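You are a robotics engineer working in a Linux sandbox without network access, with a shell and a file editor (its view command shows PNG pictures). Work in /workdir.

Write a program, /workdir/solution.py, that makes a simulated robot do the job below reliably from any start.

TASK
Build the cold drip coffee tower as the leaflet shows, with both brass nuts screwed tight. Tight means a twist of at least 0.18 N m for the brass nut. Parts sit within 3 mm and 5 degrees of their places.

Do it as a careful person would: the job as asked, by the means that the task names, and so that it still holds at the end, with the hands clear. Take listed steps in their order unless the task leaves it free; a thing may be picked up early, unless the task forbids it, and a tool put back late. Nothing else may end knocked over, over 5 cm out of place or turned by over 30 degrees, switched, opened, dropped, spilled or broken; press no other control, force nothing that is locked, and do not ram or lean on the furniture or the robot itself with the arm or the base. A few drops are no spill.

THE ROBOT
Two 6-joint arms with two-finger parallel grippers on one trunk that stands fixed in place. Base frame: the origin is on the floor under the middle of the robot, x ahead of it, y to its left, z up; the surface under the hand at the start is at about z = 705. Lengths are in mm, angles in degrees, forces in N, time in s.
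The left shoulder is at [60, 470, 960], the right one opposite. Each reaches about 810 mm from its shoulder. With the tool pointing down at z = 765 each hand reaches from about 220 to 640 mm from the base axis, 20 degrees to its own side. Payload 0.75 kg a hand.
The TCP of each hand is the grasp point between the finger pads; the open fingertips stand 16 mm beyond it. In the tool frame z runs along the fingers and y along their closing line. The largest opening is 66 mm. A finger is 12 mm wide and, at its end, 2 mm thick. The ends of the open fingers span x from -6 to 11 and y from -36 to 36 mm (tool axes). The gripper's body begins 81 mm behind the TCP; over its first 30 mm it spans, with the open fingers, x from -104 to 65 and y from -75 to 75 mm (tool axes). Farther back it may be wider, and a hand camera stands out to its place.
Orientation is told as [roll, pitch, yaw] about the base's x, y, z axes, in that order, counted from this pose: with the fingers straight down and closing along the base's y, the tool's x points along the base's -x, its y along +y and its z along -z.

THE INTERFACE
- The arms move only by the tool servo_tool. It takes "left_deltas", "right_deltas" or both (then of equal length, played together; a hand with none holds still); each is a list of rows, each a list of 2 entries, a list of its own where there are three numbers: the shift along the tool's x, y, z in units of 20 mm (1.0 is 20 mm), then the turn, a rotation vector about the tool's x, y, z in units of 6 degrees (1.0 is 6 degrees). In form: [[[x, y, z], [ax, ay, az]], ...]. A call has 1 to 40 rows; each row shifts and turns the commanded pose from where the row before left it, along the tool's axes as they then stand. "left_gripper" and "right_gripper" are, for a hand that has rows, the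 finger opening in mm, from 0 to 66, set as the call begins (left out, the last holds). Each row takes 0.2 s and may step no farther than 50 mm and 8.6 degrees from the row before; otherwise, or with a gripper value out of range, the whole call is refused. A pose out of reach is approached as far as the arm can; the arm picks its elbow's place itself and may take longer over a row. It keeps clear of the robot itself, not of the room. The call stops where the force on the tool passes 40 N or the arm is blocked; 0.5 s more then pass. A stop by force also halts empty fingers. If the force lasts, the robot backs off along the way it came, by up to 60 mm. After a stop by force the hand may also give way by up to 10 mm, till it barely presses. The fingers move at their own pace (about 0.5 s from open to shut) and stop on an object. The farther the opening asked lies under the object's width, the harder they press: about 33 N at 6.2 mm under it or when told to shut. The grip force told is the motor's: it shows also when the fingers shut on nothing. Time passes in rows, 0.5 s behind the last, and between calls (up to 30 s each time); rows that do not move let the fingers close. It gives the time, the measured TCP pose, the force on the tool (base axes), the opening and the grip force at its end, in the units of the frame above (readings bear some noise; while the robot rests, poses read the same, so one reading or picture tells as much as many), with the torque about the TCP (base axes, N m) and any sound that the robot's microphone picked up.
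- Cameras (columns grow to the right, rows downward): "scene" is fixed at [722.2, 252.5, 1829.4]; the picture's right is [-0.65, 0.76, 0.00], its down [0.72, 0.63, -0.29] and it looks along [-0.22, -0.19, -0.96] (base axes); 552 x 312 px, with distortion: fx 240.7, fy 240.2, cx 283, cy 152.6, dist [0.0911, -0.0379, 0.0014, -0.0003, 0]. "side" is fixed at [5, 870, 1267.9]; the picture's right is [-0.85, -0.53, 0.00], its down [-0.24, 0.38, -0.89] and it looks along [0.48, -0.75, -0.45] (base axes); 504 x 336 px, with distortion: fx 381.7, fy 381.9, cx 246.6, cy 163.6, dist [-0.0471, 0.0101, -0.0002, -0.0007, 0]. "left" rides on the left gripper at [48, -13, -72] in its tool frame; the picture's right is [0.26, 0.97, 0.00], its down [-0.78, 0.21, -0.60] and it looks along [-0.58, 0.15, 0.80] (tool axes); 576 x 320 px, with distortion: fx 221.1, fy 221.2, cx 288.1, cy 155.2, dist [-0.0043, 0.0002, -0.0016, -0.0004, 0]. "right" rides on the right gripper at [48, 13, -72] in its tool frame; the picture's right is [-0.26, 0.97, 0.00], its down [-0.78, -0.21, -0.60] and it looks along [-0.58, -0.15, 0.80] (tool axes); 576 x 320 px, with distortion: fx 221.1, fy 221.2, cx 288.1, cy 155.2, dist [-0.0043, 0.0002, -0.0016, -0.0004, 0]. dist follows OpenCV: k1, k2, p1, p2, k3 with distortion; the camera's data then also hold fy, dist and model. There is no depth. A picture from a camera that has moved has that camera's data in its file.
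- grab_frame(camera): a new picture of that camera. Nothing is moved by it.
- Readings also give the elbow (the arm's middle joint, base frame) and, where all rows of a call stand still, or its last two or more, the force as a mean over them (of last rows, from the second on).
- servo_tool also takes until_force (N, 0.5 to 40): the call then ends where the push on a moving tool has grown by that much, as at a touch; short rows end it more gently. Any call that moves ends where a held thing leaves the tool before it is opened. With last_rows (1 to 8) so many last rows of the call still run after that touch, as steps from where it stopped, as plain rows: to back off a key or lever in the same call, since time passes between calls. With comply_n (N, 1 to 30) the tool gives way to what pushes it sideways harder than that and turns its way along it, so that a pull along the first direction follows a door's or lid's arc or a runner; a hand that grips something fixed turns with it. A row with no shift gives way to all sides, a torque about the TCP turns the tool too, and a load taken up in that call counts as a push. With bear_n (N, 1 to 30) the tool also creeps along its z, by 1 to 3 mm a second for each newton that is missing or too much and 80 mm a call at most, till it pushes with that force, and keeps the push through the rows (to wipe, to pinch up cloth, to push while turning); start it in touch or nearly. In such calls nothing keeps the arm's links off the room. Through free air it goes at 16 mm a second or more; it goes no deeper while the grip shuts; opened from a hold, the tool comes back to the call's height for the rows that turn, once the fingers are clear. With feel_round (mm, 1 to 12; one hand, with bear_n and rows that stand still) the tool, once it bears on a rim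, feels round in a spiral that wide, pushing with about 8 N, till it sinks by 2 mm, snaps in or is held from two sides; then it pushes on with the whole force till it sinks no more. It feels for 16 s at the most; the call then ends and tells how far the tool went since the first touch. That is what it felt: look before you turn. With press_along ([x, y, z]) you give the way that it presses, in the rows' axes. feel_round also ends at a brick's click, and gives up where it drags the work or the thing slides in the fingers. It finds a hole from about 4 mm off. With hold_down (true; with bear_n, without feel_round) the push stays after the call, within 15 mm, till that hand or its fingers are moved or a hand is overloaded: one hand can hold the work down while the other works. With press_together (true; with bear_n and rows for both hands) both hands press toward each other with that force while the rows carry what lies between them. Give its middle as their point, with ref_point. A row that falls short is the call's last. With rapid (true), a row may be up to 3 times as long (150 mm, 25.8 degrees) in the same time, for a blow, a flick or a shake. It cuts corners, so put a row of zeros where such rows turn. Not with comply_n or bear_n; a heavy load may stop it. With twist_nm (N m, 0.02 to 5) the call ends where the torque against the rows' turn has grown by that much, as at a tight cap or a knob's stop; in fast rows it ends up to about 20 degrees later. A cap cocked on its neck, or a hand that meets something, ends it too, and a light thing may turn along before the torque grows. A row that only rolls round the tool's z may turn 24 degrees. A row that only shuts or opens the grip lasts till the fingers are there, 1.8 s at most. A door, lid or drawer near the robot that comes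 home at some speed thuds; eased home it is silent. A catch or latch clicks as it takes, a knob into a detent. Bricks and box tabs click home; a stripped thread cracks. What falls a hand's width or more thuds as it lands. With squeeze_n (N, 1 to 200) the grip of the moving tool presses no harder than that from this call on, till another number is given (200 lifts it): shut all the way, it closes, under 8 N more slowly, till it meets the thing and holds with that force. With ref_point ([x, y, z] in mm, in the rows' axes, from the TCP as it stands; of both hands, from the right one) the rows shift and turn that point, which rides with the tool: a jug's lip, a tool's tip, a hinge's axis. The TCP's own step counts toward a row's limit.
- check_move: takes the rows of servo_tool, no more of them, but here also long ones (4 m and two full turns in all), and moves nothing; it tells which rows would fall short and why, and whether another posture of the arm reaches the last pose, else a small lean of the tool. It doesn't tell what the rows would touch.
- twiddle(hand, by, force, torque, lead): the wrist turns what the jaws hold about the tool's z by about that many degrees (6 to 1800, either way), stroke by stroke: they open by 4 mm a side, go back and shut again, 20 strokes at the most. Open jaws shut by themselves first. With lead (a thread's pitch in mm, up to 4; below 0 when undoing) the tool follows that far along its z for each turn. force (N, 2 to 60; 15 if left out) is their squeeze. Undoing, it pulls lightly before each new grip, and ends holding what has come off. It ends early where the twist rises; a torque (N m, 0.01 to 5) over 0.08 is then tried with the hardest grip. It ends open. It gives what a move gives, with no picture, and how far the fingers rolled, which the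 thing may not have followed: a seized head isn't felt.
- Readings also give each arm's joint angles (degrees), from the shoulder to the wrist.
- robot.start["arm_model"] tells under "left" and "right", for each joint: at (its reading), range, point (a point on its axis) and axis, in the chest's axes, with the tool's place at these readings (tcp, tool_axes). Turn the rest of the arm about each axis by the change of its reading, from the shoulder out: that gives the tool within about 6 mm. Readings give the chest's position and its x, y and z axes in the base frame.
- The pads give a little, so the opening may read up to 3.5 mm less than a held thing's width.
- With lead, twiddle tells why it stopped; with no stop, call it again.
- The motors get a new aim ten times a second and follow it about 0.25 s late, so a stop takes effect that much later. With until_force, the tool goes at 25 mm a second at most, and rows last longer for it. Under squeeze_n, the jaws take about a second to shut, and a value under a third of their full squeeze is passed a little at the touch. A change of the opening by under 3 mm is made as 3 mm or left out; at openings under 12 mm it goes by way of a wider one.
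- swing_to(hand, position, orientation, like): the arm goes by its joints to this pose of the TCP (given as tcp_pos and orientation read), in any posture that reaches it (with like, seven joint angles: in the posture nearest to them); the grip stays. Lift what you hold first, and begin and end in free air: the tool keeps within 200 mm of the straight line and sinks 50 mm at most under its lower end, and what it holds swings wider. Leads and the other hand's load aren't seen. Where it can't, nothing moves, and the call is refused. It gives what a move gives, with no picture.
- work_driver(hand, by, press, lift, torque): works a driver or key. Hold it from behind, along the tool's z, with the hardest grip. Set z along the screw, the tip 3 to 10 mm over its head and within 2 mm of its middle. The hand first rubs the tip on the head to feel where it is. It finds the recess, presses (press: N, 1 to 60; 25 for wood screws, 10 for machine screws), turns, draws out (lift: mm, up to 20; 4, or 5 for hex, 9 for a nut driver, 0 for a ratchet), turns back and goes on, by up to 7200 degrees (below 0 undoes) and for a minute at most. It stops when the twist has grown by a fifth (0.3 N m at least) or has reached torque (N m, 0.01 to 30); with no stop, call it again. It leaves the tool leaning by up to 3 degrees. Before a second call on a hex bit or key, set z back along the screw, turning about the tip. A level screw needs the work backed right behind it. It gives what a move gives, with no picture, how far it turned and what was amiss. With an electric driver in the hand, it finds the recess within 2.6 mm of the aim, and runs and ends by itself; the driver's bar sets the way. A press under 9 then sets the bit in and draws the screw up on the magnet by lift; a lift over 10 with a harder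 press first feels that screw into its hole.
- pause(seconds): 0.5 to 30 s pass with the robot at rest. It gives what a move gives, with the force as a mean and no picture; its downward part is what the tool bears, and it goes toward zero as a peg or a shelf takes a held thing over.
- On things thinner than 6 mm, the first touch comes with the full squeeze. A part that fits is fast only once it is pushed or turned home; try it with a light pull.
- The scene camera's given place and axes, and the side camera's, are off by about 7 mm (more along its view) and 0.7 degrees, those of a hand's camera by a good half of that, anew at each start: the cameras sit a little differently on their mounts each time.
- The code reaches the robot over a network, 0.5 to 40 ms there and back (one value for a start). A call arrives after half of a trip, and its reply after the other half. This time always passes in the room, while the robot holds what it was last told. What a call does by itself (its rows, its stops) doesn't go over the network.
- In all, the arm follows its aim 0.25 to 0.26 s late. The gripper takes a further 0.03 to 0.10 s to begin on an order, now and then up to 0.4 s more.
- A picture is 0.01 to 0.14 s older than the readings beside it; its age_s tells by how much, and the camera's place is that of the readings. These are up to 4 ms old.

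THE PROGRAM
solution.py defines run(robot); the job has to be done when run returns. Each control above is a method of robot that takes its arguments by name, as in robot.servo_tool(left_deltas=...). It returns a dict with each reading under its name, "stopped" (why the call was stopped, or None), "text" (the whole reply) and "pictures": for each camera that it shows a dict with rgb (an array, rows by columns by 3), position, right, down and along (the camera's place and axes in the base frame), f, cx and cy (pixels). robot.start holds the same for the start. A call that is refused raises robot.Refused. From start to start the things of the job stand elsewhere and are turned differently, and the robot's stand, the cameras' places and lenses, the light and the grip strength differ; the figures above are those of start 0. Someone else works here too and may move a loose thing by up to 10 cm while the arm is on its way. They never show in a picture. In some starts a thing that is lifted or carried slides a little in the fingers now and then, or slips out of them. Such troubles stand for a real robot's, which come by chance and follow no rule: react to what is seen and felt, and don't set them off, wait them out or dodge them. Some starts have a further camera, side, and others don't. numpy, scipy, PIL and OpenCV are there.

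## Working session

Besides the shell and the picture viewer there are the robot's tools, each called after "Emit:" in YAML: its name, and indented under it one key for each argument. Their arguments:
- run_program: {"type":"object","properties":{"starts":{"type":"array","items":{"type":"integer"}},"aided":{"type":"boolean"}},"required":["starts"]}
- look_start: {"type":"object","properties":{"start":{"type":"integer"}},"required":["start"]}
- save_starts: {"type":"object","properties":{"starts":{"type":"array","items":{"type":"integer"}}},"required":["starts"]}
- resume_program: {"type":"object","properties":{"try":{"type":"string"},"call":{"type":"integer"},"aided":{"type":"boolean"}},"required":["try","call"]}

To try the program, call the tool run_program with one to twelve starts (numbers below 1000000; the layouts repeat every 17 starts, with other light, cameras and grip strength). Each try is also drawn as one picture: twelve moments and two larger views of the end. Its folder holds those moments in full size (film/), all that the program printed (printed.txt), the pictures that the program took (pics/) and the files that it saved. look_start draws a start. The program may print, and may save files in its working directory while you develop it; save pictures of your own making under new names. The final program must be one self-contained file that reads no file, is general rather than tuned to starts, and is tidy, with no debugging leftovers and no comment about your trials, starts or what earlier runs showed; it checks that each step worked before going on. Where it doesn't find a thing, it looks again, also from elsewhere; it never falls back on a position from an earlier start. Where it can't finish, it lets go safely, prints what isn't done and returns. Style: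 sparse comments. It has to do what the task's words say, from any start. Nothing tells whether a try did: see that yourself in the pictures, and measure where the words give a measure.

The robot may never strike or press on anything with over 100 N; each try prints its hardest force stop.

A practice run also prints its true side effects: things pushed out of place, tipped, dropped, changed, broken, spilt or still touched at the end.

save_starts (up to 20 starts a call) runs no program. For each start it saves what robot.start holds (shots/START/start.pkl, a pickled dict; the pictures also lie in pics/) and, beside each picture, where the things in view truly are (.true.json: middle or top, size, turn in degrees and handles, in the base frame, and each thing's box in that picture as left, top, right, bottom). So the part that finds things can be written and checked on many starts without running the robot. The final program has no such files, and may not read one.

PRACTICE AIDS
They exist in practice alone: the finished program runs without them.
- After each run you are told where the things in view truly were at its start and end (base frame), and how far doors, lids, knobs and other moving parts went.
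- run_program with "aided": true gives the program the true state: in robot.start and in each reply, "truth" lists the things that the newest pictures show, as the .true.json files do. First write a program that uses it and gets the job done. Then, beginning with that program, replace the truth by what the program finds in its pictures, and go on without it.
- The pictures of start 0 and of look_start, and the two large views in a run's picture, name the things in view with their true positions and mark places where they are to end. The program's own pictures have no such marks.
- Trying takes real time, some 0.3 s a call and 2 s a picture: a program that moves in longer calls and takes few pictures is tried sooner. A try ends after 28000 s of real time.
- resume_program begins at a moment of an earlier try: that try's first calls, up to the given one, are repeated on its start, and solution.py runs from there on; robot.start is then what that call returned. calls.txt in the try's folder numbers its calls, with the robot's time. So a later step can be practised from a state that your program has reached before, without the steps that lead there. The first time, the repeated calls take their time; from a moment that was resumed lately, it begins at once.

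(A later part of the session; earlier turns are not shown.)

```bash
cd /workdir && cat src/e_arm.py src/f_room.py src/h_grasp.py
```

```text
# ---------------------------------------------------------------- moving an arm

STILL = [[0.0, 0.0, 0.0], [0.0, 0.0, 0.0]]
OPEN = 66.0


class Arm(Chain):
    """An arm that is steered in true poses, with its joints' sag and friction made up for."""

    def __init__(self, robot, name, arms):
        super().__init__(robot.start, name)
        self.robot, self.name, self.arms = robot, name, arms
        self.side = 1 if name == "left" else -1
        self.aim, self.way = None, np.ones(6)
        self.held, self.hold, self.style = None, None, None
        self.learnt = np.zeros((2, 6))
        self.note(robot.start)

    def note(self, reply):
        self.told = self.read(reply, self.name)
        self.opening = float(reply[self.name + "_opening"])

    def call(self, control, **options):
        try:
            reply = getattr(self.robot, control)(**options)
        except self.robot.Refused as refusal:
            raise Trouble(f"the {self.name} arm refused a move: {refusal}")
        for arm in self.arms:
            arm.note(reply)
        return reply

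    @property
    def q(self):
        return self.told + self.offsets

    @property
    def T(self):
        return self.fk(self.q)

    def lag(self, q, way):
        """How far the joints stay from their command when they last moved that way."""
        load = self.load(q)
        friction = rad([0.33, 0.3, 0.35, 0.25, 0.15, 0.5] + abs(load) * [0, 0.06, 0.04, 0, 0, 0])
        learnt = self.learnt[0] * (1 - way) / 2 + self.learnt[1] * (1 + way) / 2
        return rad(load * [0, 0.125, 0.13, 0.45, 0.4, 0]) - friction * way + learnt

    def load(self, q):
        T, axes, points = self.links(q)
        masses = [(0.8, points[1:3].mean(0), 2), (0.9, points[2:4].mean(0), 3), (1.1, (points[5] + T[:3, 3]) / 2, 5)]
        return sum(m * 0.00981 * (np.cross(EZ, at - points) * axes).sum(1) * (np.arange(6) < n) for m, at, n in masses)

    def reach(self, T):
        q = self.ik(T)
        if q is None:
            raise Trouble(f"a pose is out of the {self.name} arm's reach")
        return q

    def learn(self, T, gain=0.6):
        """Takes what the arm misses a pose by into the lag, little of the restless height; gives that miss."""
        error = difference(self.T, T)[:3]
        miss = self.q - self.reach(shifted(T, 0.4 * error[2] * EZ))
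        if abs(miss).max() < rad(2.5):
            self.learnt[(self.way > 0).astype(int), np.arange(6)] += gain * miss
            self.learnt = self.learnt.clip(-rad(1.2), rad(1.2))
        return error

    def aims_through(self, poses, bias=0.0):
        postures, aims = [self.reach(T) for T in poses], []
        for a, b in zip(postures, postures[1:]):
            self.way = np.where(abs(b - a) > rad(0.1) / len(poses), np.sign(b - a), self.way)
            aims.append(self.command(b + bias, self.way))
        return aims

    def advance(self, step, stride=4.0):
        """Shifts the tool on from where it stands, keeping the joints' present lead."""
        T, n = self.T, int(norm(step) / stride) + 1
        bias = self.reach(self.aim) - self.reach(self.command(self.q, self.way))
        return self.send(self.aims_through([shifted(T, step * k / n) for k in range(n + 1)], bias), 1)

    def line(self, T, stride=10.0, start=None, rest=1, **options):
        """Moves the tool straight to a pose."""
        start = self.T if start is None else start
        x = difference(T, start)
        n = int(max(norm(x[:3]), 3 * deg(norm(x[3:]))) / stride) + 1
        return self.send(self.aims_through([nudged(start, x * k / n) for k in range(n + 1)]), rest, **options)

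    def glide(self, T, last=14.0):
        """Moves straight to a pose and corrects the lag shortly before it."""
        x = difference(T, self.T)
        near = nudged(T, -x * min(0.6, last / norm(x[:3])))
        self.line(near, 12)
        self.learn(near, 0.8)
        return self.line(T, 6, near)

    def sink(self, T, within=0.6, tries=4):
        """Comes down on a pose, every joint moving as it will go on, till the readings agree."""
        way = np.where(np.linalg.solve(self.jacobian(self.reach(T)), np.r_[-EZ, 0, 0, 0]) < 0, -1.0, 1.0)
        back = -rad([0.9, 1.5, 1.6, 1.2, 1.0, 1.6]) * way
        for attempt in range(tries):
            self.way = way
            self.send([self.command(self.reach(shifted(T, up * EZ)) + back * (k < 2), way)
                       for k, up in enumerate((14, 14, 14, 8.5, 4, 0))], 1)
            error = self.learn(T, 0.45 if attempt else 0.8)
            say("      sink", error)  # DEV
            if norm(error[:2]) < within * (1 + 0.2 * attempt) and abs(error[2]) < 4:
                break

    def stir(self, T, radii):
        """Circles round a pose, once for each radius, and ends on it."""
        ring = [shifted(T, r * rz(a)[:, 0]) for r in radii for a in np.arange(8) * np.pi / 4]
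        return self.send(self.aims_through([T] + ring + [T]), 1)

    def roll(self, angle, rest=0):
        """Turns the last joint alone; gives the twist that the tool then exerts."""
        n = int(abs(deg(angle)) / 23.9) + 1
        rows = [[[0, 0, 0], [0, 0, deg(angle) / n / 6]]] * n
        self.way[5], self.aim = np.sign(angle), self.aim @ pose(R=rz(angle))
        return -self.T[:3, 2] @ self.play(rows + [STILL] * rest)[self.name + "_wrist_torque"]

    def relax(self):
        self.send([self.command(self.q, np.zeros(6))], 1)

    def command(self, q, way):
        return self.fk(q - self.offsets - self.lag(q, way))

    def as_told(self, q):
        """The pose that holds this posture, as the robot itself reckons it."""
        return self.told_stand @ inverse(self.stand) @ self.command(q, np.zeros(6))

    def anchor(self):
        """Sets the commanded pose anew, to hold the arm where it is."""
        q = self.told - self.lag(self.q, np.zeros(6))
        self.aim, T = self.fk(q), self.as_told(self.q)
        R = T[:3, :3] @ ry(np.pi)
        turns = deg([np.arctan2(R[2, 1], R[2, 2]), -np.arcsin(R[2, 0]), np.arctan2(R[1, 0], R[0, 0])])
        self.call("swing_to", hand=self.name, position=T[:3, 3].tolist(), orientation=turns.tolist(),
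                  like=np.insert(deg(q) * self.signs, 2, 0).tolist())

    def astray(self):
        """Whether the arm stands farther from its command than sag and friction explain."""
        q = self.ik(self.aim)
        return q is None or abs(wrap(self.told - q - self.lag(self.q, self.way))).max() > rad(2.5)

    def rows(self, aims):
        rows = []
        for aim in aims:
            x = difference(aim, self.aim)
            n = int(max(norm(x[:3]) / 48, deg(norm(x[3:])) / 8.4)) + 1
            for _ in range(n):
                back = self.aim[:3, :3].T
                rows.append([(back @ x[:3] / n / 20).tolist(), (back @ deg(x[3:]) / n / 6).tolist()])
                self.aim = nudged(self.aim, x / n)
        return rows

    def play(self, rows, **options):
        for k in range(0, len(rows), 40):
            reply = self.call("servo_tool", **{self.name + "_deltas": rows[k:k + 40]}, **options)
            if reply["stopped"]:
                self.anchor()
                raise Trouble(f"the {self.name} arm was stopped: {reply['stopped']}")
        return reply

    def send(self, aims, rest=0, **options):
        return self.play(self.rows(aims) + [STILL] * rest, **options)

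    def follow(self, path, rest=1):
        """Goes through these postures, resting a moment at each."""
        aims, a, stride = [], self.q, 32.0 if self.held is None else 24.0
        for b in path:
            self.way = np.where(abs(b - a) > rad(0.05), np.sign(b - a), self.way)
            steps = np.linspace(a, b, 9)
            moves = np.array([difference(self.fk(v), self.fk(u)) for u, v in zip(steps, steps[1:])])
            n = int(8 * max(norm(moves[:, :3], axis=1).max() / stride, deg(norm(moves[:, 3:], axis=1)).max() / 7.5)) + 1
            aims += [self.command(a + (b - a) * min(k / n, 1), self.way) for k in range(1, n + 2)]
            a = b
        return self.send(aims, rest - 1)

    def grip(self, opening, rest=3, **options):
        return self.send([], rest, **{self.name + "_gripper": float(opening)}, **options)

    def look(self):
        picture = self.robot.grab_frame(camera=self.name)["pictures"][self.name]
        return View(picture, self, self.told.copy(), self.opening)

    def hand_pose(self, x, y, z, heading, lean, roll=0):
        """A pose given for the right arm, mirrored for the left."""
        flip = -self.side
        return pose((x, y * flip, z), rz(rad(heading) * flip) @ rx(rad(roll) * flip) @ ry(rad(180 - lean)))


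PARK = (260, -520, 1010, 0, 0)
SURVEY = [(220, -210, 990, 10, -5, -5), (410, -130, 1040, -10, -20, 5), (440, -50, 1010, -40, -5, 10),
          (420, -100, 1010, -70, -30, 20), (440, -510, 1010, -170, -35, 0), (450, -420, 1040, -20, -30, 20),
          (230, -210, 1010, 90, -25, -10), (400, -110, 1010, 140, -35, 15), (470, -520, 1040, 90, -10, 10),
          (450, -470, 1040, 170, -35, 20), (410, -520, 990, 110, -20, -10), (260, -560, 990, 10, -10, 20)]


# ---------------------------------------------------------------- keeping clear

PINCH = np.array([3.0, 0.0, 9.0])


def carried(T, balls):
    return np.c_[apply(T, balls[:, :3]), balls[:, 3]]


def finger_balls():
    balls = []
    for z in (14, 10, 5, -1, -8, -16, -26, -37, -49, -61, -72):
        back = 16 - z
        r, wide = min(1.5 + 0.14 * back, 10), min(5.5 + 0.35 * back, 28 if z > -55 else 21)
        balls += [(3.5 - 0.04 * back + x, min(0.11 * back, 6) + r, z, r) for x in np.linspace(r - wide, wide - r, 3)]
    return np.array(balls)


FINGER = finger_balls()
PALM = np.vstack([filled(-18, 18, -77, 77, -99, -73, 9), filled(-39, 12, -17, 17, -135, -87, 12),
                  filled(-58, -36, -14, 14, -137, -115, 10),
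                  carried(pose((-79, 0, -117), ry(rad(27))), filled(-23, 23, -23, 23, -13, 13, 9)),
                  [(-6, 0, z, 38) for z in (-160, -180, -200)]])
LENS = np.vstack([filled(41, 67, -12, 12, -94, -69, 9), filled(17, 45, -6, 6, -92, -81, 6)])


def hand_balls(opening, side):
    """The gripper in its tool frame, the fingers first."""
    finger = FINGER + [0, opening / 2, 0, 0]
    return np.vstack([finger, finger * [1, -1, 1, 1], LENS - [0, 14 * side, 0, 0], PALM])


def hand_solids(arm):
    """The gripper as bodies that hide things."""
    boxes = [((-20, 20), (-78, 78), (-100, -72)), ((-104, 32), (-38, 38), (-200, -95)),
             ((17, 68), (-14 - 14 * arm.side, 14 - 14 * arm.side), (-95, -68))]
    pieces = finger_pieces(arm.opening) + [np.array(list(itertools.product(*box)), float) for box in boxes]
    return [Body("hand", arm.T, Hull(corners)) for corners in pieces]


def arm_balls(arm, q, hand):
    """The hand's balls and the arm's links in the room."""
    T, _, joints = arm.links(q)
    links = np.vstack([np.linspace(joints[3], joints[2], 9)[1:], np.linspace(joints[2], joints[1], 5)[1:3]])
    return np.vstack([carried(T, hand), np.c_[links, np.full(len(links), 42.0)]])


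def gaps(balls, bodies, far=60.0, floor=TABLE):
    """The room between each ball and the bodies or the floor, up to far."""
    flat = balls.reshape(-1, 4)
    least = flat[:, 2] - floor
    for body in bodies:
        near = np.flatnonzero(((flat[:, :3] - body.middle) ** 2).sum(1) < (body.shape.radius + far + flat[:, 3]) ** 2)
        least[near] = np.minimum(least[near], body.shape.distance(apply(inverse(body.T), flat[near, :3])))
    return np.minimum(least - flat[:, 3], far).reshape(balls.shape[:-1])


def apart(a, b):
    """The least gap between two sets of balls."""
    return (cdist(a[:, :3], b[:, :3]) - a[:, 3:] - b[:, 3]).min()


# The robot's own platform and the feet of its shoulders.
TRUNK = [Body("trunk", pose((-35, 0, 600)), Shape(plates=[(215, 600, 0, 230, [])])),
         Body("trunk", pose((60, 0, 830), rz(np.pi / 2)), Shape([(0, 116, 0, 80, y) for y in (-470, 470)]))]


class Clutter:
    """Whatever stands on the table besides the known things, carved out of the air by the pictures."""

    STEP = 10.0

    def __init__(self, views, things):
        plan, heights = PLAN[::4, ::4], TABLE + self.STEP * np.arange(32)
        cells = np.stack(np.broadcast_arrays(plan[..., :1], plan[..., 1:], heights), -1)
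        clear, shown = np.zeros((2, *cells.shape[:3]))
        for view in views:
            tint = tones(cv2.GaussianBlur(view.smooth, (0, 0), 1.2)) - view.chain.wood
            known = np.uint8((abs(tint[..., 1:]) < [0.15, 0.2]).all(2) & (tint[..., 0] > -0.45))
            for body in things:
                view.paint(known, apply(body.T, body.shape.corners), 1)
            uv, depth = view.project(cells)
            sees = view.sees(uv) & (depth > 60)
            u, v = uv[sees].round().astype(int).T
            shown += sees
            clear[sees] += cv2.dilate(known, np.ones((3, 3)))[v, u]
        solid = (clear <= 0.2 * shown) & (shown > 0) & (shown[..., :1] > 2)
        solid &= cells[..., 0] > min(b.middle[0] for b in things) + 30
        tops = np.uint8(np.cumprod(solid[..., 1:], axis=2).sum(2))
        for step, size in ((cv2.MORPH_OPEN, 3), (cv2.MORPH_CLOSE, 9), (cv2.MORPH_OPEN, 7)):
            tops = cv2.morphologyEx(tops, step, np.ones((size, size)))
        self.tops = tops  # DEV
        self.field = distance_transform_edt(np.arange(len(heights)) >= tops[..., None], self.STEP)
        self.corner, self.middle, self.radius = cells[0, 0, 0], cells.mean((0, 1, 2)), 2000

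    def distance(self, points):
        at = (points - self.corner) / self.STEP
        inside = np.clip(at, 0, np.array(self.field.shape) - 1)
        return np.hypot(map_coordinates(self.field, inside.T, order=1), self.STEP * norm(at - inside, axis=1))


# ---------------------------------------------------------------- choosing grasps and viewpoints

# kind: pinch height, width there, best lean, squeeze
GRIPS = {"jar": (46, 57, 35, 18), "strainer": (17, 58, 30, 15), "cup": (48, 54, 35, 18), "filter": (52, 8, 35, 18),
         "spreader": (16, 54, 30, 15), "sleeve": (60, 18, 40, 22), "nut": (12, 29, 20, 22), "tank": (56, 57, 35, 18),
         "valve": (90, 14, 35, 18), "lid": (16, 57, 30, 15), "shelf": (9, 54, 10, 30)}
Style = collections.namedtuple("Style", "grasps costs turns width opening")


def grasp(height, heading, lean, along=0.0):
    """The tool's pose in a part's frame."""
    R = rz(heading) @ ry(np.pi - lean)
    return pose([along, 0, height] - R @ PINCH, R)


def styles(kind):
    """A kind's grasps at heading zero: those for building, and spare ones for moving a part to a handier pose."""
    height, width, best, _ = GRIPS[kind]

    def style(choices, step, width, opening):
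        grasps, costs = zip(*choices)
        return Style(grasps, np.array(costs), rad(np.arange(0, 360, step)), width, min(opening, OPEN))

    if kind == "shelf":
        across = [(grasp(height, 0, rad(lean), along), 0.06 * abs(lean - best) + 0.05 * abs(along))
                  for lean in range(0, 51, 5) for along in range(-80, 81, 10)]
        by_rim = [(pose((0, -22.2, 4), rx(rad(roll))) @ grasp(5, heading, rad(lean)), 0.1 * (roll + abs(lean)))
                  for roll in range(0, 41, 5) for heading in (0, np.pi) for lean in (0, 15, 30)]
        return style(across, 180, width, OPEN), style(by_rim, 180, 11.5, 24)
    upright = [(grasp(height, 0, rad(lean)), 0.1 * abs(lean - best) + 3 * (lean < 0))
               for lean in (-35, -20, 0, 10, 20, 28, 35, 42, 50, 60, 75, 90)]
    deep = min(height, SHAPES[kind].height - 10.5)
    any_way = [(grasp(height if abs(lean) < 90 else deep, 0, rad(lean)), 0) for lean in range(-175, 180, 10)]
    return style(upright, 15, width, width + 22), style(any_way, 15, width, width + 22)


def ease(cell, arm, poses, opening, bodies, own=None):
    """How comfortably the arm stands in each pose, in millimetres of room; the fingers may come closer."""
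    postures = [arm.ik(T) for T in poses]
    slack = np.array([-1 if q is None else arm.slack(q) for q in postures])
    result, good = np.full(len(poses), -99.0), np.flatnonzero(slack > 0)
    if len(good):
        hand = hand_balls(opening, arm.side)
        balls = np.array([arm_balls(arm, postures[k], hand) for k in good])
        room, n = gaps(balls, bodies, 30), 2 * len(FINGER)
        if own is not None:
            room[:, n:] = np.minimum(room[:, n:], gaps(balls[:, n:], [own], 30))
        tips = np.r_[FINGER[:, 2], FINGER[:, 2]] > -10
        room[:, :n] += np.where(tips, 7, 3)
        for k in np.flatnonzero((balls[:, :len(hand), 0].min(1) < 235) & (room.min(1) > -5)):
            told = carried(arm.as_told(postures[good[k]]), hand)
            room[k, :len(hand)] = np.minimum(room[k, :len(hand)], gaps(told, TRUNK, floor=0) - 4)
        result[good] = np.minimum(room.min(1), 8 + deg(slack[good])) + 0.1 * np.minimum(room[:, n:].min(1), 30) - 3
    return result


def viewpoints(cell, arm, target, directions, distance):
    """Postures in which the hand camera sees the target, each with its direction's number and its room."""
    ray = unit(arm.mount[:3, :3] @ [0, -0.33, 1])
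    poses = []
    for direction, turn in itertools.product(directions, rad(np.arange(0, 360, 30))):
        R = rot(direction * turn) @ turn_onto(ray, -direction)
        poses.append(pose(target + direction * distance - R @ arm.mount[:3, 3], R))
    postures = [(q, k // 12) for k, q in enumerate(map(arm.ik, poses)) if q is not None and arm.slack(q) > rad(3)]
    if not postures:
        return []
    room = cell.room(arm, [q for q, _ in postures], cell.outfit(arm), cell.obstacles())
    return [(q, k, gap) for (q, k), gap in zip(postures, room)]


def heading_to(azimuth, elevation):
    return np.array([np.cos(azimuth) * np.cos(elevation), np.sin(azimuth) * np.cos(elevation), np.sin(elevation)])
```

```bash
cd /workdir && cat src/b_shapes.py && cat tools/load.py && cat dev/rec.py dev/full.py
```

```text
# ---------------------------------------------------------------- shapes

class Shape:
    """A rigid thing of upright tubes (r_in, r_out, z0, z1[, x]) and plates (dx, dy, z0, z1, holes as (x, r))."""

    def __init__(self, tubes=(), plates=(), wires=(), rings=()):
        self.tubes = np.array([(*t, 0)[:5] for t in tubes], float).reshape(-1, 5)
        self.plates = plates
        rings = list(rings) + [(r, z, t[4]) for t in self.tubes for r in t[:2] for z in t[2:4] if r > 0]
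        lines = list(wires)
        for dx, dy, z0, z1, holes in plates:
            rings += [(r, z, x) for x, r in holes for z in (z0, z1)]
            corners = itertools.product((-dx, dx), (-dy, dy), (z0, z1))
            lines += [(a, b) for a, b in itertools.combinations(corners, 2) if np.count_nonzero(np.subtract(a, b)) == 1]
        self.rings = [ring for ring in rings if rings.count(ring) == 1]
        pieces = []
        for r, z, x in self.rings:
            a = np.linspace(0, 2 * np.pi, int(max(24, r * 5)), endpoint=False)
            out = np.c_[np.cos(a), np.sin(a), 0 * a]
            pieces.append(np.c_[r * out + [x, 0, z], np.cross(EZ, out) * r * a[1]])
        pieces += [self.line(a, b) for a, b in lines]
        self.fixed = np.vstack(pieces)
        self.corners = self.fixed[ConvexHull(self.fixed[:, :3], qhull_options="QJ").vertices, :3]
        low, high = self.fixed[:, :3].min(0), self.fixed[:, :3].max(0)
        self.middle, self.height = (low + high) / 2, high[2]
        self.radius = norm(self.fixed[:, :3] - self.middle, axis=1).max()

    @staticmethod
    def line(a, b):
        n = int(norm(np.subtract(b, a)) / 1.2) + 1
        step = np.subtract(b, a) / n
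        return np.c_[a + step * (np.arange(n)[:, None] + 0.5), np.tile(step, (n, 1))]

    def edges(self, eye):
        """Points on the edges and outlines seen from the eye, each with the step to its neighbour."""
        pieces = [self.fixed]
        for _, r, z0, z1, x in self.tubes:
            away = np.hypot(eye[0] - x, eye[1])
            if away > r * 1.02:
                for a in np.arctan2(eye[1], eye[0] - x) + np.array([1, -1]) * np.arccos(r / away):
                    u, v = x + r * np.cos(a), r * np.sin(a)
                    pieces.append(self.line((u, v, z0), (u, v, z1)))
        both = np.vstack(pieces)
        return both[:, :3], both[:, 3:]

    def blocks(self, points, eye, skin=0.25):
        """Which of the straight ways from the points to the eye pass through the thing."""
        d = eye - points
        d = np.where(abs(d) < 1e-6, 1e-6, d)
        hit = np.zeros(len(points), bool)
        for r0, r1, z0, z1, x in self.tubes:
            t = np.clip((np.array([[z0 + skin], [z1 - skin]]) - points[:, 2]) / d[:, 2], 0, 1)
            p, a = points[:, :2] - [x, 0], (d[:, :2] ** 2).sum(1)
            b, c = (p * d[:, :2]).sum(1), (p * p).sum(1)
            nearest = np.clip(-b / a, t.min(0), t.max(0))
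            hit |= ((t[0] != t[1]) & ((a * nearest + 2 * b) * nearest + c < (r1 - skin) ** 2)
                    & (((a * t + 2 * b) * t + c).max(0) > (r0 + skin) ** 2))
        for dx, dy, z0, z1, holes in self.plates:
            box = np.array([[[skin - dx, skin - dy, z0 + skin]], [[dx - skin, dy - skin, z1 - skin]]])
            t = (box - points) / d
            t = np.clip([t.min(0).max(1), t.max(0).min(1)], 0, 1)
            inside = t[0] < t[1]
            ends = points[:, :2] + t[:, :, None] * d[:, :2]
            for x, r in holes:
                inside &= norm(ends - [x, 0], axis=2).max(0) > r + skin
            hit |= inside
        return hit

    def distance(self, points):
        x, y, z = points.T
        least = np.full(len(points), np.inf)
        for r0, r1, z0, z1, at in self.tubes:
            r = np.hypot(x - at, y)
            least = np.minimum(least, outside(np.maximum(r - r1, r0 - r) if r0 else r - r1, np.maximum(z0 - z, z - z1)))
        for dx, dy, z0, z1, holes in self.plates:
            flat = outside(abs(x) - dx, abs(y) - dy)
            for at, r in holes:
                flat = np.maximum(flat, r - np.hypot(x - at, y))
            least = np.minimum(least, outside(flat, np.maximum(z0 - z, z - z1)))
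        return least

    def balls(self):
        """Balls (x, y, z, r) that roughly make up the outside."""
        balls = [filled(-dx, dx, -dy, dy, z0, z1, 6) for dx, dy, z0, z1, _ in self.plates]
        for _, r, z0, z1, x in self.tubes:
            small = min(r, 5, (z1 - z0) / 2 + 1)
            turns = np.linspace(0, 2 * np.pi, int((r - small) * 0.8) + 1, endpoint=False)
            balls.append([(x + (r - small) * np.cos(a), (r - small) * np.sin(a), z, small)
                          for z in spread(z0, z1, small, 2.5) for a in turns])
        return np.vstack(balls)


class Hull:
    """A convex shape that only hides things."""

    def __init__(self, corners, skin=1.5):
        self.planes = ConvexHull(corners).equations - [0, 0, 0, skin]
        self.middle = np.mean(corners, axis=0)
        self.radius = norm(corners - self.middle, axis=1).max() + 2 * skin

    def blocks(self, points, eye):
        rate = (eye - points) @ self.planes[:, :3].T + 1e-9
        t = -(points @ self.planes[:, :3].T + self.planes[:, 3]) / rate
        return np.where(rate < 0, t, 0).max(1).clip(0) < np.where(rate > 0, t, 1).min(1).clip(max=1)


def outside(a, b):
    return np.hypot(np.maximum(a, 0), np.maximum(b, 0)) + np.minimum(np.maximum(a, b), 0)


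def spread(a, b, r, pitch=1.3):
    if b - a <= 2 * r:
        return [(a + b) / 2]
    return np.linspace(a + 0.9 * r, b - 0.9 * r, int((b - a - 1.8 * r) / (pitch * r)) + 2)


def filled(x0, x1, y0, y1, z0, z1, r):
    return np.array(list(itertools.product(spread(x0, x1, r), spread(y0, y1, r), spread(z0, z1, r), [r])))


class Body:
    """A shape at a pose."""

    def __init__(self, kind, T, shape=None):
        self.kind, self.shape, self.T = kind, shape or SHAPES[kind], T
        self.score, self.seen = 0.0, 0

    @property
    def middle(self):
        return apply(self.T, self.shape.middle)

    @property
    def tilt(self):
        return angle(self.T[:3, 2], EZ)

    def blocks(self, points, eye):
        d = eye - points
        t = np.clip(((self.middle - points) * d).sum(1) / (d * d).sum(1), 0, 1)
        near = norm(points + t[:, None] * d - self.middle, axis=1) < self.shape.radius
        if near.any():
            back = inverse(self.T)
            near[near] = self.shape.blocks(apply(back, points[near]), apply(back, eye))
        return near


ROD = 75.0
SHAPES = {
    "base": Shape([t + (x,) for x in (-ROD, ROD) for t in ((0, 7, 25, 105), (0, 4, 105, 223))],
                  [(100, 60, 0, 25, [])], rings=[(30, 25, 0)]),
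    "jar": Shape([(0, 28.5, 0, 3), (26.3, 28.5, 3, 62)]),
    "strainer": Shape([(0, 24.7, 0, 2), (21.8, 24.7, 2, 7), (21.8, 29, 7, 17)]),
    "shelf": Shape(plates=[(95, 27, 0, 10, [(0, 17.5), (-ROD, 5.5), (ROD, 5.5)])]),
    "cup": Shape([(3, 16.3, 0, 16), (3, 27, 16, 19.5), (24.7, 27, 19.5, 64)]),
    "filter": Shape([(0, 23, 0, 3), (0, 4, 3, 66)]),
    "spreader": Shape([(4.8, 23.3, 0, 6), (4.8, 27, 6, 15)]),
    "sleeve": Shape([(4.8, 9, 0, 84)]),
    "nut": Shape([(4.2, 8.3, 0, 5), (4.2, 14, 5, 16)]),
    "tank": Shape([(4, 16.3, 0, 14), (4, 28.5, 14, 17), (26.2, 28.5, 17, 74)]),
    "valve": Shape([(0, 4, 0, 22), (0, 7, 22, 26), (0, 3.5, 26, 79.5), (0, 6.5, 79.5, 100)]),
    "lid": Shape([(7.4, 24.8, 0, 5.7), (7.4, 28.5, 5.7, 15)]),
    "board": Shape(plates=[(122.5, 170, 0, 9, [])]),
}
SOCKETS = {"sleeve": Shape([(0, 14, 0, 9)]), "valve": Shape([(0, 9, 0, 20)])}

FINGER_EDGES = np.array([[(13.01, 11.32, -7.11), (8.99, 2.95, 12.47)], [(8.39, 0.16, 15.86), (0.16, 0.07, 15.56)],
                         [(-3.11, 0.46, 11.17), (-10.16, 2.38, -8.98)]])


def finger_pieces(opening):
    tip = [(x, y, 16) for x in (-1.5, 9) for y in (0, 2.5)]
    mid = [(x, y, -33) for x in (-19, 18) for y in (6, 22)]
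    bump = [(x, y, z) for x, z in ((17, -33), (26, -42), (26, -52), (-24, -52), (-19, -33)) for y in (6, 26)]
    root = [(x, y, z) for x in (-24, 19) for y in (6, 26) for z in (-52, -81)]
    return [(np.array(p, float) + [0, opening / 2, 0]) * [1, side, 1] for side in (1, -1) for p in (tip + mid, bump, root)]
import pickle,glob,os,sys,time
os.environ['OMP_NUM_THREADS']='1';os.environ['OPENBLAS_NUM_THREADS']='1'
import numpy as np
for f in sorted(glob.glob('/workdir/src/[a-y]_*.py')): exec(compile(open(f).read(),f,'exec'))
np.set_printoptions(precision=2,suppress=True,linewidth=220)
def old_views(run,pick=None):
    D=pickle.load(open(f'/workdir/runs/{run}/log.pkl','rb'));C={h:Chain(D['start'],h) for h in('left','right')}
    P=[l for l in D['log'] if l['kind']=='pic' and l['cam'] in C]
    V=[View(l['pic'],C[l['cam']],C[l['cam']].read(l['read'],l['cam']),l['read'][l['cam']+'_opening']) for l in (P if pick is None else [P[i] for i in pick])]
    return D,C,V
def show_cal():
    x,s=calibrate.info
    for k in(0,12): print(' off',deg(x[k:k+6]),'+-',deg(s[k:k+6]),'mount',x[k+6:k+9],deg(x[k+9:k+12]),'+-',s[k+6:k+9],deg(s[k+9:k+12]))
    print(' play rms',deg(x[24:-1].reshape(-1,6).std(0)),'table',x[-1].round(2),s[-1].round(2))
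def mont(ims,name,cols=4):
    ims=list(ims)
    while len(ims)%cols: ims.append(ims[0]*0)
    cv2.imwrite(name,np.vstack([np.hstack(ims[k:k+cols]) for k in range(0,len(ims),cols)])[:,:,::-1])
def draw(view,bodies,T=None,scale=4,crop=None,others=(),pad=14,size=None,gamma=1,dots=True):
    T=view.T if T is None else T
    U=[outline(b,view,T,list(bodies)+list(others)+list(getattr(view,'hidden',[])),2.)[1] for b in bodies];A=np.vstack(U)
    if crop is None or len(A)==0: l,t,r,b=0,0,*view.size
    if crop is True and len(A):
        c=(A.min(0)+A.max(0))/2;h=(A.max(0)-A.min(0)).max()/2+pad;l,t=c-h;r,b=c+h
    elif crop is not None and crop is not True: l,t,r,b=crop
    if size: scale=size/(r-l)
    M=np.array([[scale,0,-l*scale],[0,scale,-t*scale]],float)
    src=view.rgb if gamma==1 else (255*(view.rgb/255.)**gamma).astype(np.uint8)
    im=cv2.warpAffine(src,M,(size,size) if size else (int((r-l)*scale),int((b-t)*scale)),flags=cv2.INTER_CUBIC)
    if dots:
      for k,u in enumerate(U):
        for p in (u-[l,t])*scale: cv2.circle(im,(int(p[0]*8),int(p[1]*8)),8,[(255,0,255),(0,255,0),(0,0,255),(255,0,0),(0,255,255)][k%5],-1,cv2.LINE_AA,3)
    return im
def run4():
    D,C,V=old_views('004_start13');cal=pickle.load(open('/workdir/runs/004_start13/cal.pkl','rb'))
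    for c,(o,m) in zip(C.values(),cal[-2:]): c.offsets,c.mount=o,m
    for v,p in zip(V,cal): v.play=p;v.locate()
    return D,C,V
KIND={'amber jar':'jar','jar strainer':'strainer','grounds cup':'cup','stemmed filter':'filter','drip spreader':'spreader','water tank':'tank','needle valve':'valve','tank lid':'lid','tower shelf':'shelf','brass sleeve':'sleeve','brass nut':'nut','drip tower base':'base','glassware board':'board','tower parts board':'board'}
def true_body(t):
    k=KIND[t['name']];return Body(k,pose([t['centre'][0],t['centre'][1],t['centre'][2]-t['size'][2]/2 if k!='board' else 705],rz(rad(t['yaw']))))
def read_log(run):
    f=open(glob.glob(f'/workdir/runs/{run}*/log.pkl')[0] if not os.path.exists(f'/workdir/runs/{run}/log.pkl') else f'/workdir/runs/{run}/log.pkl','rb');S=pickle.load(f);L=[]
    while True:
        try:L.append(pickle.load(f))
        except Exception:break
    return S,L
def log_views(run,n=None):
    S,L=read_log(run);C={h:Chain(S,h) for h in('left','right')};last=S;V=[];TR={}
    for name,k,r in L:
        if isinstance(r,str):continue
        if 'time' in r:last=r
        if name=='grab_frame' and k['camera'] in C:
            h=k['camera'];V.append(View(r['pictures'][h],C[h],C[h].read(last,h),last[h+'_opening']));V[-1].truth=r.get('truth')
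            for t in r.get('truth',[]):
                if t['name'] in KIND: TR[t['name'],tuple(np.round(np.array(t['centre'])/10))]=t
            if len(V)==n:break
    return S,C,V,list(TR.values())
def check_truth(V,TR,kinds=('tank','strainer','shelf','cup','sleeve','filter','lid','spreader','base')):
    B=[true_body(t) for t in TR];o=[]
    for b,tt in zip(B,TR):
        if tt['tilt'] or b.kind not in kinds:continue
        vs=sorted([v for v in V if v.sees(v.project(b.middle[None])[0])[0]],key=lambda v:norm(v.T[:3,3]-b.middle))[:12]
        m=b.middle;fit([freedom([b],(3,3,3),(.3,.3,1))],vs,B);o.append(f'{b.kind[:3]}{b.middle-m}'.replace('  ',' '))
    print('  ',*o)
exec(compile(open('/workdir/dev/rec.py').read(),'rec','exec'))
def offline_cell(run,cls=None):
    S,C,V,TR=log_views(run);_,L=read_log(run)
    class Fake: start=S
    r=Recorder.__new__(Recorder);r.__dict__.update(start=S)
    cell=(cls or Cell)(r);V=V[:12]+V[16:28] if len(V)==32 else V[:24]
    for v in V: v.chain=cell.arms[v.chain is C['right']]
    cell.views=V;f=f'/workdir/runs/{run}/M.pkl'
    global table_matches
    tm=table_matches
    if not os.path.exists(f): pickle.dump(tm(V),open(f,'wb'))
    table_matches=lambda v:pickle.load(open(f,'rb'))
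    cell.counts=calibrate(cell.arms,V);table_matches=tm
    last=[x for x in L if not isinstance(x[2],str) and 'time' in x[2]][-1][2]
    for a in cell.arms:a.note(last)
    return cell,TR
def meridian(v,b,cam=None,s=.12,wide=36,x0=0,zr=None,gamma=.75):
    cam=v.T if cam is None else cam
    e=apply(inverse(b.T),cam[:3,3])-[x0,0,0];side=unit(np.cross(EZ,e));z0,z1=zr or (-4,b.shape.height+4)
    U,W=np.meshgrid(np.arange(-wide,wide,s),np.arange(z1,z0,-s));pts=U[...,None]*side+W[...,None]*EZ+[x0,0,0]
    im=cv2.remap((255*(v.rgb/255.)**gamma).astype(np.uint8),v.project(apply(b.T,pts),cam)[0].astype(np.float32),None,cv2.INTER_CUBIC)
    o=im.copy()
    for a in range(-wide//5*5+5,wide,5):
        x=int((a+wide)/s);cv2.line(o,(x,0),(x,im.shape[0]),(0,255,0) if a%10 else (255,0,0),1)
        if a%10==0:cv2.putText(im,str(a),(x+2,12),0,.4,(0,0,255))
    for a in range(int(z0)//5*5+5,int(z1),5):
        y=int((z1-a)/s);cv2.line(o,(0,y),(im.shape[1],y),(0,255,0) if a%10 else (255,0,0),1)
        if a%10==0:cv2.putText(im,str(a),(2,y-2),0,.4,(0,0,255))
    return cv2.addWeighted(im,.7,o,.3,0),e
def rowimg(ims):
    h=max(i.shape[0] for i in ims);return np.hstack([np.pad(i,((0,h-i.shape[0]),(0,4),(0,0))) for i in ims])
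def colimg(ims,name):
    w=max(i.shape[1] for i in ims);cv2.imwrite(name,np.vstack([np.pad(i,((0,4),(0,w-i.shape[1]),(0,0))) for i in ims])[:,:,::-1])
def hough(pairs,R,Z,s=.25,x0=0,vis=True):
    r,z=np.meshgrid(R,Z);H=np.zeros(r.shape);N=H+1e-9
    for v,b in pairs:
        g=[cv2.Sobel(v.smooth,-1,1-k,k,ksize=1) for k in(0,1)];eye=apply(inverse(b.T),v.T[:3,3]);h=np.zeros(r.shape);n=h.copy()
        for a in np.linspace(0,2*np.pi,60,endpoint=False):
            P=np.stack([x0+r*np.cos(a),r*np.sin(a),z],-1);uv=v.project(apply(b.T,P))[0];t=unit(v.project(apply(b.T,P+[-.1*np.sin(a),.1*np.cos(a),0]))[0]-uv)
            gx,gy=[cv2.remap(x,uv.astype(np.float32),None,cv2.INTER_LINEAR) for x in g]
            m=norm(gx*t[...,1:]-gy*t[...,:1],axis=2);w=v.sees(uv)*1.
            if vis: w*=~b.shape.blocks(P.reshape(-1,3),eye,1.5).reshape(r.shape)
            h+=w*np.sqrt(m);n+=w
        H+=h;N+=n
    return H/(N+12)
def heat(H,R,Z,sh,px=10,x0=0):
    s=R[1]-R[0];k=px*s;im=cv2.applyColorMap(np.uint8(255*np.clip((H/H.max()-.25)/.75,0,1)),cv2.COLORMAP_INFERNO)[::-1,:,::-1]
    im=cv2.resize(np.ascontiguousarray(im),None,fx=k,fy=k,interpolation=cv2.INTER_CUBIC)
    for r,z,x in sh.rings:
        if x==x0:cv2.drawMarker(im,(int((r-R[0]+s/2)*px),int((Z[-1]-z+s/2)*px)),(0,255,255),0,7)
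    return im
def peaks(H,R,Z,n=9):
    from scipy.ndimage import maximum_filter
    i,j=np.nonzero(H==maximum_filter(H,7));o=np.argsort(-H[i,j])[:n]
    return ' '.join(f'({R[j[k]]:.1f},{Z[i[k]]:.1f}|{H[i[k],j[k]]:.1f})' for k in o)
def kept(run,k): return load(glob.glob(f'/workdir/runs/{run}*/kept{k:04d}.pkl')[0])
def show_kept(run,ks,name,scale=1.5,cols=2,crop=None):
    ims=[]
    for k in ks:
        n,V,B,O=kept(run,k)
        for v in V:
            im=draw(v,B,v.fitted,scale,crop,O,gamma=.8);cv2.putText(im,f'{k} call {n} {v.chain.name}',(5,18),0,.6,(255,255,0),2);ims.append(im)
    mont(ims,name,cols)
def lag_data(run):
    S,L=read_log(run);cell=load('ck/cell0.pkl');out=[];aim={};hist={}
    for n,(name,k,r) in enumerate(L):
        if isinstance(r,str):continue
        for a in cell.arms:
            h=a.name
            if name=='swing_to' and k['hand']==h:
                o=rad(k['orientation']);aim[h]=pose(k['position'],rz(o[2])@ry(o[1])@rx(o[0])@ry(np.pi));hist[h]=[]
            if name=='servo_tool' and h+'_deltas' in k and h in aim:
                qs=[]
                for s,t in k[h+'_deltas']:
                    aim[h]=aim[h]@pose(np.array(s)*20,rot(rad(np.array(t)*6)));qs.append(a.ik(aim[h]))
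                if any(q is None for q in qs): continue
                q=a.read(r,h);out.append(dict(n=n,arm=h,q=q,cmd=np.array(qs),aim=aim[h],T=a.fk(q),load=a.load(q),r=r))
    return out
def survey_run(s): return f'012_start{s}' if s<6 else f'026_start{s}'
def truth(s):
    import json
    T={}
    for f in glob.glob(f'/workdir/shots/{s%17}/pics/*.true.json'):
        for t in json.load(open(f))['things']:
            if t['name'] in KIND: T[t['name'],tuple(t['centre'])]=t
    return list(T.values())
def cached_calibrate(s,cell):
    global table_matches
    f=f'/workdir/ck/M{s}.pkl';tm=table_matches
    if not os.path.exists(f): pickle.dump(tm(cell.views),open(f,'wb'))
    M=pickle.load(open(f,'rb'));table_matches=lambda v:M
    c=calibrate(cell.arms,cell.views);table_matches=tm;return c,M
def raw_cell(s,cls=None):
    S,C,V,TR=log_views(survey_run(s));_,L=read_log(survey_run(s))
    r=Recorder.__new__(Recorder);r.__dict__.update(start=S)
    cell=(cls or Builder)(r);V=V[:12]+V[16:28] if len(V)==32 else V[:24]
    for v in V: v.chain=cell.arms[v.chain is C['right']]
    cell.views=V
    last=[x for x in L if not isinstance(x[2],str) and 'time' in x[2]][-1][2]
    for a in cell.arms:a.note(last)
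    return cell,TR
def cal_error(cell,TR):
    B=[true_body(t) for t in TR];E=[]
    for b,tt in zip(B,TR):
        if tt['tilt'] or b.kind not in ('tank','strainer','shelf','cup','sleeve','lid','spreader','base','nut'):continue
        for arm in cell.arms:
            b=true_body(tt)
            vs=sorted([v for v in cell.views if v.chain is arm and v.sees(v.project(b.middle[None])[0])[0] and norm(v.T[:3,3]-b.middle)<480],key=lambda v:norm(v.T[:3,3]-b.middle))[:8]
            if len(vs)<3: continue
            m=b.middle;fit([freedom([b],(4,4,4),(.3,.3,1))],vs,[x for x in B if norm(x.middle-m)>1]);E.append(np.r_[b.middle-m,b.score])
    E=np.array(E);return f'err mean {E[:,:3].mean(0)} sd {E[:,:3].std(0)} max {abs(E[:,:3]).max(0)} score {E[:,3].mean():.2f}'
def fresh(c):
    new=Builder.__new__(Builder)
    S=pickle.load(open('/workdir/runs/028_start34/log.pkl','rb'));r=Recorder.__new__(Recorder);r.__dict__.update(start=S)
    d=Builder(r).__dict__
    for k,v in d.items():
        if k not in c.__dict__: setattr(c,k,v)
    c.fixtures=d['fixtures']+[f for f in c.fixtures if f.kind in('clutter','socket')]
    return c
def stocked(s,near=True):
    f=f'/workdir/ck/stock{s}.pkl'
    if not os.path.exists(f):
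        c=load(f'/workdir/ck/cal{s}.pkl');c.things=load(f'/workdir/ck/found{s}.pkl')
        for a in c.arms:a.wood=wood_tone([v for v in c.views if v.chain is a])
        c.fixtures=[Body("clutter",np.eye(4),Clutter(c.views,c.things))]+[Body("socket",b.T,SOCKETS[b.kind]) for b in c.things if b.kind in SOCKETS and b.tilt<rad(8)]
        c.views=[next(v for v in c.views if v.chain is a) for a in c.arms];dump(c,f)
    c=fresh(load(f));c.tower=[b for b in c.things if b.kind=='base'];c.slots=[];c.level()
    if near: c.tower[0].T=c.site()
    for a in c.arms: a.told=a.ik(a.hand_pose(*PARK))-a.offsets
    return c


import sys, pickle, time as _time, traceback, os, io, glob
np.set_printoptions(precision=2, suppress=True, linewidth=220)
class Recorder:
    def __init__(s, robot, n=0):
        s.robot, s.start, s.Refused, s.n = robot, robot.start, robot.Refused, n
        s.f = open('log.pkl', 'wb'); pickle.dump(robot.start, s.f); s.last = robot.start; s.truth = robot.start.get('truth', []); s.t = robot.start['time']
    def __getattr__(s, name):
        if name.startswith('__'): raise AttributeError(name)
        def f(**k):
            s.n += 1
            try: r = getattr(s.robot, name)(**k)
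            except s.Refused as e:
                pickle.dump((name, k, str(e)), s.f); raise
            pickle.dump((name, k, {a:b for a,b in r.items() if a!='pictures'}), s.f); s.f.flush(); s.last = r
            if r.get('stopped'): print('  STOP', s.n, r['stopped'], '|', r['text'][-200:].replace('\n',' '), flush=True)
            elif any(w in r.get('text','').lower() for w in ('sound','heard','thud','click','crack')): print('  SOUND', s.n, [l for l in r['text'].split('\n') if any(w in l.lower() for w in ('sound','heard','thud','click','crack'))], flush=True)
            if 'truth' in r: s.truth = r['truth']
            if 'time' in r: s.t = r['time']
            return r
        return f
KIND={'amber jar':'jar','jar strainer':'strainer','grounds cup':'cup','stemmed filter':'filter','drip spreader':'spreader','water tank':'tank','needle valve':'valve','tank lid':'lid','tower shelf':'shelf','brass sleeve':'sleeve','brass nut':'nut','drip tower base':'base','glassware board':'board','tower parts board':'board'}
def true_body(t):
    k=KIND[t['name']];return Body(k,pose([t['centre'][0],t['centre'][1],t['centre'][2]-t['size'][2]/2 if k!='board' else 705],rz(rad(t['yaw']))))
class _P(pickle.Pickler):
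    def persistent_id(s,o):
        if isinstance(o,type) and globals().get(o.__name__) is o: return ('c',o.__name__)
        if isinstance(o,Recorder): return ('r',)
        if isinstance(o,Shape):
            for k,v in SHAPES.items():
                if v is o: return ('s',k)
class _U(pickle.Unpickler):
    def persistent_load(s,p):
        return globals().get(p[1]) if p[0]=='c' else s.robot if p[0]=='r' else SHAPES[p[1]]
def _get(v): return {k:x for k,x in v.__dict__.items() if k not in('smooth','ridges')}
def _set(v,d): v.__dict__.update(d);v.ridges=None;v.smooth=cv2.GaussianBlur(v.rgb.astype(np.float32),(0,0),0.5)
View.__getstate__=_get;View.__setstate__=_set
def dump(o,name):
    with open(name,'wb') as f:_P(f).dump(o)
def load(name,robot=None):
    with open(name,'rb') as f:
        u=_U(f);u.robot=robot;return u.load()
KEPT=[];ROBOT=[None]
def say(*a):
    print(f'{ROBOT[0].n:4d}' if ROBOT[0] else '',*[round(float(x),2) if isinstance(x,(float,np.floating)) else x for x in a],flush=True)
def keep(views,bodies,others):
    if not ROBOT[0]: return
    vs=[copy.copy(v) for v in views]
    for v in vs: c=v.chain;v.chain=Chain.__new__(Chain);v.chain.__dict__.update({k:x for k,x in c.__dict__.items() if k not in('arms','robot','held')})
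    dump((ROBOT[0].n,vs,[Body(b.kind,b.T) for b in bodies],[Body(b.kind,b.T,b.shape) for b in others if b not in bodies]),f'kept{ROBOT[0].n:04d}.pkl')
def troubled(cell,t):
    print(f'!! TROUBLE call {ROBOT[0].n} t {ROBOT[0].t:.0f}: {t} @',' > '.join(f.name for f in traceback.extract_tb(t.__traceback__)[1:]),flush=True)
    if not isinstance(t,Trouble): traceback.print_exception(t,file=sys.stdout)
    cell.n=ROBOT[0].n;dump(cell,f'ck_trouble{cell.n}.pkl')
def checkpoint(cell,name):
    cell.n=ROBOT[0].n;dump(cell,f'ck_{name}.pkl');print(f'== checkpoint {name} call {cell.n} t {ROBOT[0].t:.0f} cpu {_time.process_time():.0f}',flush=True)
def resume(robot,file):
    robot=ROBOT[0]=Recorder(robot);cell=load(glob.glob('/workdir/'+file)[0],robot);robot.n=getattr(cell,'n',0)
    for k,v in dict(tried=[],goal=None,setbacks=0).items(): cell.__dict__.setdefault(k,v)
    cell.fixtures=list(TRUNK)+[f for f in cell.fixtures if f.kind in('clutter','socket')]
    for a in cell.arms: a.note(robot.start)
    for a in cell.arms: a.anchor()
    return cell
def seed(cell,TR):
    cell.things=[true_body(t) for t in TR]
    for b,t in zip(cell.things,TR):
        vs=sorted([v for v in cell.views if v.sees(v.project(b.middle[None])[0])[0]],key=lambda v:norm(v.T[:3,3]-b.middle))[:12]
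        for _ in(0,1):fit([freedom([b],(4,4,1.5 if t['tilt'] else .3),(10,10,1) if t['tilt'] else (.1,.1,1))],vs,cell.things)
    cell.tower=[b for b in cell.things if b.kind=='base'];cell.level()
def quiet(): print('\n'+' '*2000)
def run(robot):
    robot=ROBOT[0]=Recorder(robot);cell=Builder(robot)
    try: cell.build();print('DONE',robot.t)
    except MISHAPS as t: traceback.print_exc(file=sys.stdout);cell.give_up();print('GAVE UP',t)
    except Exception: traceback.print_exc(file=sys.stdout)
    quiet()
```

```bash
cd /workdir && for s in 22 28 32; do echo "=== $s"; awk '/checkpoint 3 /{p=1} p{print} /TROUBLE/{if(p){n++; if(n>=1)exit}}' runs/031_start$s/printed.txt | grep -v sink | sed 's/np.float64//g; s/array//g' | cut -c1-200 | head -50; done
```

```text
=== 22
== checkpoint 3 call 252 t 511 cpu 76
 252   cup plan 14.33 left [598.24 386.86 746.22] 0.0 [-1.91  1.91 57.09] 35.0
 258     refit cup [ 1.05 -1.31 -1.22] 0.61 216
 260     at grasp [0.68 0.51 0.83] 0.0
 261     opening 53.3
 268     measured 0.71 0.66 314 [0.12 0.11 0.07]
 272     measured 0.69 0.64 314 [0.13 0.11 0.07]
 272     off gate [ 0.38 -0.72  4.78] [-0.31 -0.12  0.  ]
 277     measured 0.7 0.64 315 [0.13 0.11 0.07]
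 277     off gate [-1.22  1.08  5.53] [-0.36  0.21  0.  ]
 281     measured 0.7 0.63 316 [0.13 0.11 0.07]
 281     off gate [ 0.52 -0.92  7.12] [ 0.12  0.02 -0.  ]
 284     measured 0.68 0.64 357 [0.12 0.1  0.07]
 284     off gate [ 1.65 -2.53 -1.86] [ 0.57  0.29 -0.  ]
 284     stir (2, 3)
 287     measured 0.68 0.61 356 [0.13 0.1  0.07]
 287     off gate [ 0.13 -0.93 -5.  ] [-0.64 -0.21  0.  ]
 287     off seat [ 0.22 -0.91 11.15] [-0.64 -0.21  0.  ]
 290     measured 0.68 0.59 411 [0.13 0.1  0.07]
 290     off seat [-0.55 -0.5   1.02] [-0.23 -0.59  0.  ]
 294     measured 0.68 0.63 471 [0.19 0.12 0.09]
 294     placed [-1.03  0.18  0.9 ] [ 0.27  0.03 -0.  ]
== checkpoint 4 call 296 t 576 cpu 79
 296   filter plan 11.91 left [495.19 325.33 747.54] 0.0 [-2.61 -0.7  61.09] 35.0
 300     refit filter [-3.54  0.4   0.28] 0.21 126
!! TROUBLE call 300 t 584: the filter is not where it was @ install > lay > fetch > pick
=== 28
== checkpoint 3 call 203 t 410 cpu 61
 203   cup plan 14.36 left [604.31 459.56 746.81] 0.0 [-2.34  1.35 57.09] 35.0
 209     refit cup [ 0.82 -0.14 -0.  ] 0.65 234
 211     at grasp [ 0.75 -0.58 -0.09] 0.0
 212     opening 53.6
 218     measured 0.75 0.68 368 [0.12 0.09 0.06]
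 221     measured 0.76 0.69 348 [0.13 0.09 0.06]
 221     off gate [-0.16  0.16  5.88] [-0.15  0.1   0.  ]
 224     measured 0.73 0.65 348 [0.14 0.09 0.06]
 224     off gate [ 0.14  0.03 -6.61] [-0.22  0.23 -0.  ]
 224     off seat [0.12 0.03 9.73] [-0.22  0.23 -0.  ]
 227     measured 0.72 0.67 389 [0.12 0.08 0.05]
 227     off seat [ 0.4  -0.58  0.72] [-0.11  0.17 -0.  ]
 231     measured 0.75 0.71 451 [0.16 0.12 0.07]
 231     placed [0.45 0.07 0.52] [ 0.01 -0.17  0.  ]
== checkpoint 4 call 233 t 459 cpu 64
 233   filter plan 12.07 left [302.95 287.09 748.43] 0.0 [-0.7   2.61 61.09] 35.0
 237     refit filter [ 2.76 -0.52  0.74] 0.35 136
!! TROUBLE call 237 t 468: the filter is not where it was @ install > lay > fetch > pick
=== 32
== checkpoint 3 call 210 t 411 cpu 59
 210   cup plan 14.34 left [556.22 383.58 746.32] 0.0 [-1.91  1.91 57.09] 35.0
 216     refit cup [ 1.7  -1.1  -1.08] 0.6 216
 220     at grasp [ 1.18 -0.33 -0.1 ] 0.0
 221     opening 53.4
 227     measured 0.7 0.71 339 [0.11 0.1  0.06]
 233     measured 0.71 0.64 340 [0.13 0.12 0.06]
 233     off gate [2.69 0.16 4.86] [-0.23  0.08  0.  ]
 239     measured 0.71 0.66 339 [0.12 0.11 0.06]
 239     off gate [-0.05  0.23  6.51] [-0.03  0.05  0.  ]
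 242     measured 0.69 0.66 352 [0.12 0.11 0.06]
 242     off gate [-0.72 -0.88 -6.72] [-0.33 -0.38  0.  ]
 242     off seat [-0.62 -0.85  9.46] [-0.33 -0.38  0.  ]
 245     measured 0.7 0.68 345 [0.13 0.1  0.06]
 245     off seat [-0.32 -0.67  1.02] [ 0.06 -0.75  0.  ]
 249     measured 0.71 0.65 390 [0.18 0.12 0.08]
 249     placed [-0.49 -1.03  0.95] [ 0.08 -0.32  0.  ]
== checkpoint 4 call 251 t 475 cpu 63
 251   filter plan 11.93 left [265.51 212.87 742.59] 14.89 [-2.34 -1.35 61.09] 35.0
 255     refit filter [ 0.8  -1.24 -0.12] 0.18 150
!! TROUBLE call 255 t 484: the filter is not where it was @ install > lay > fetch > pick
```

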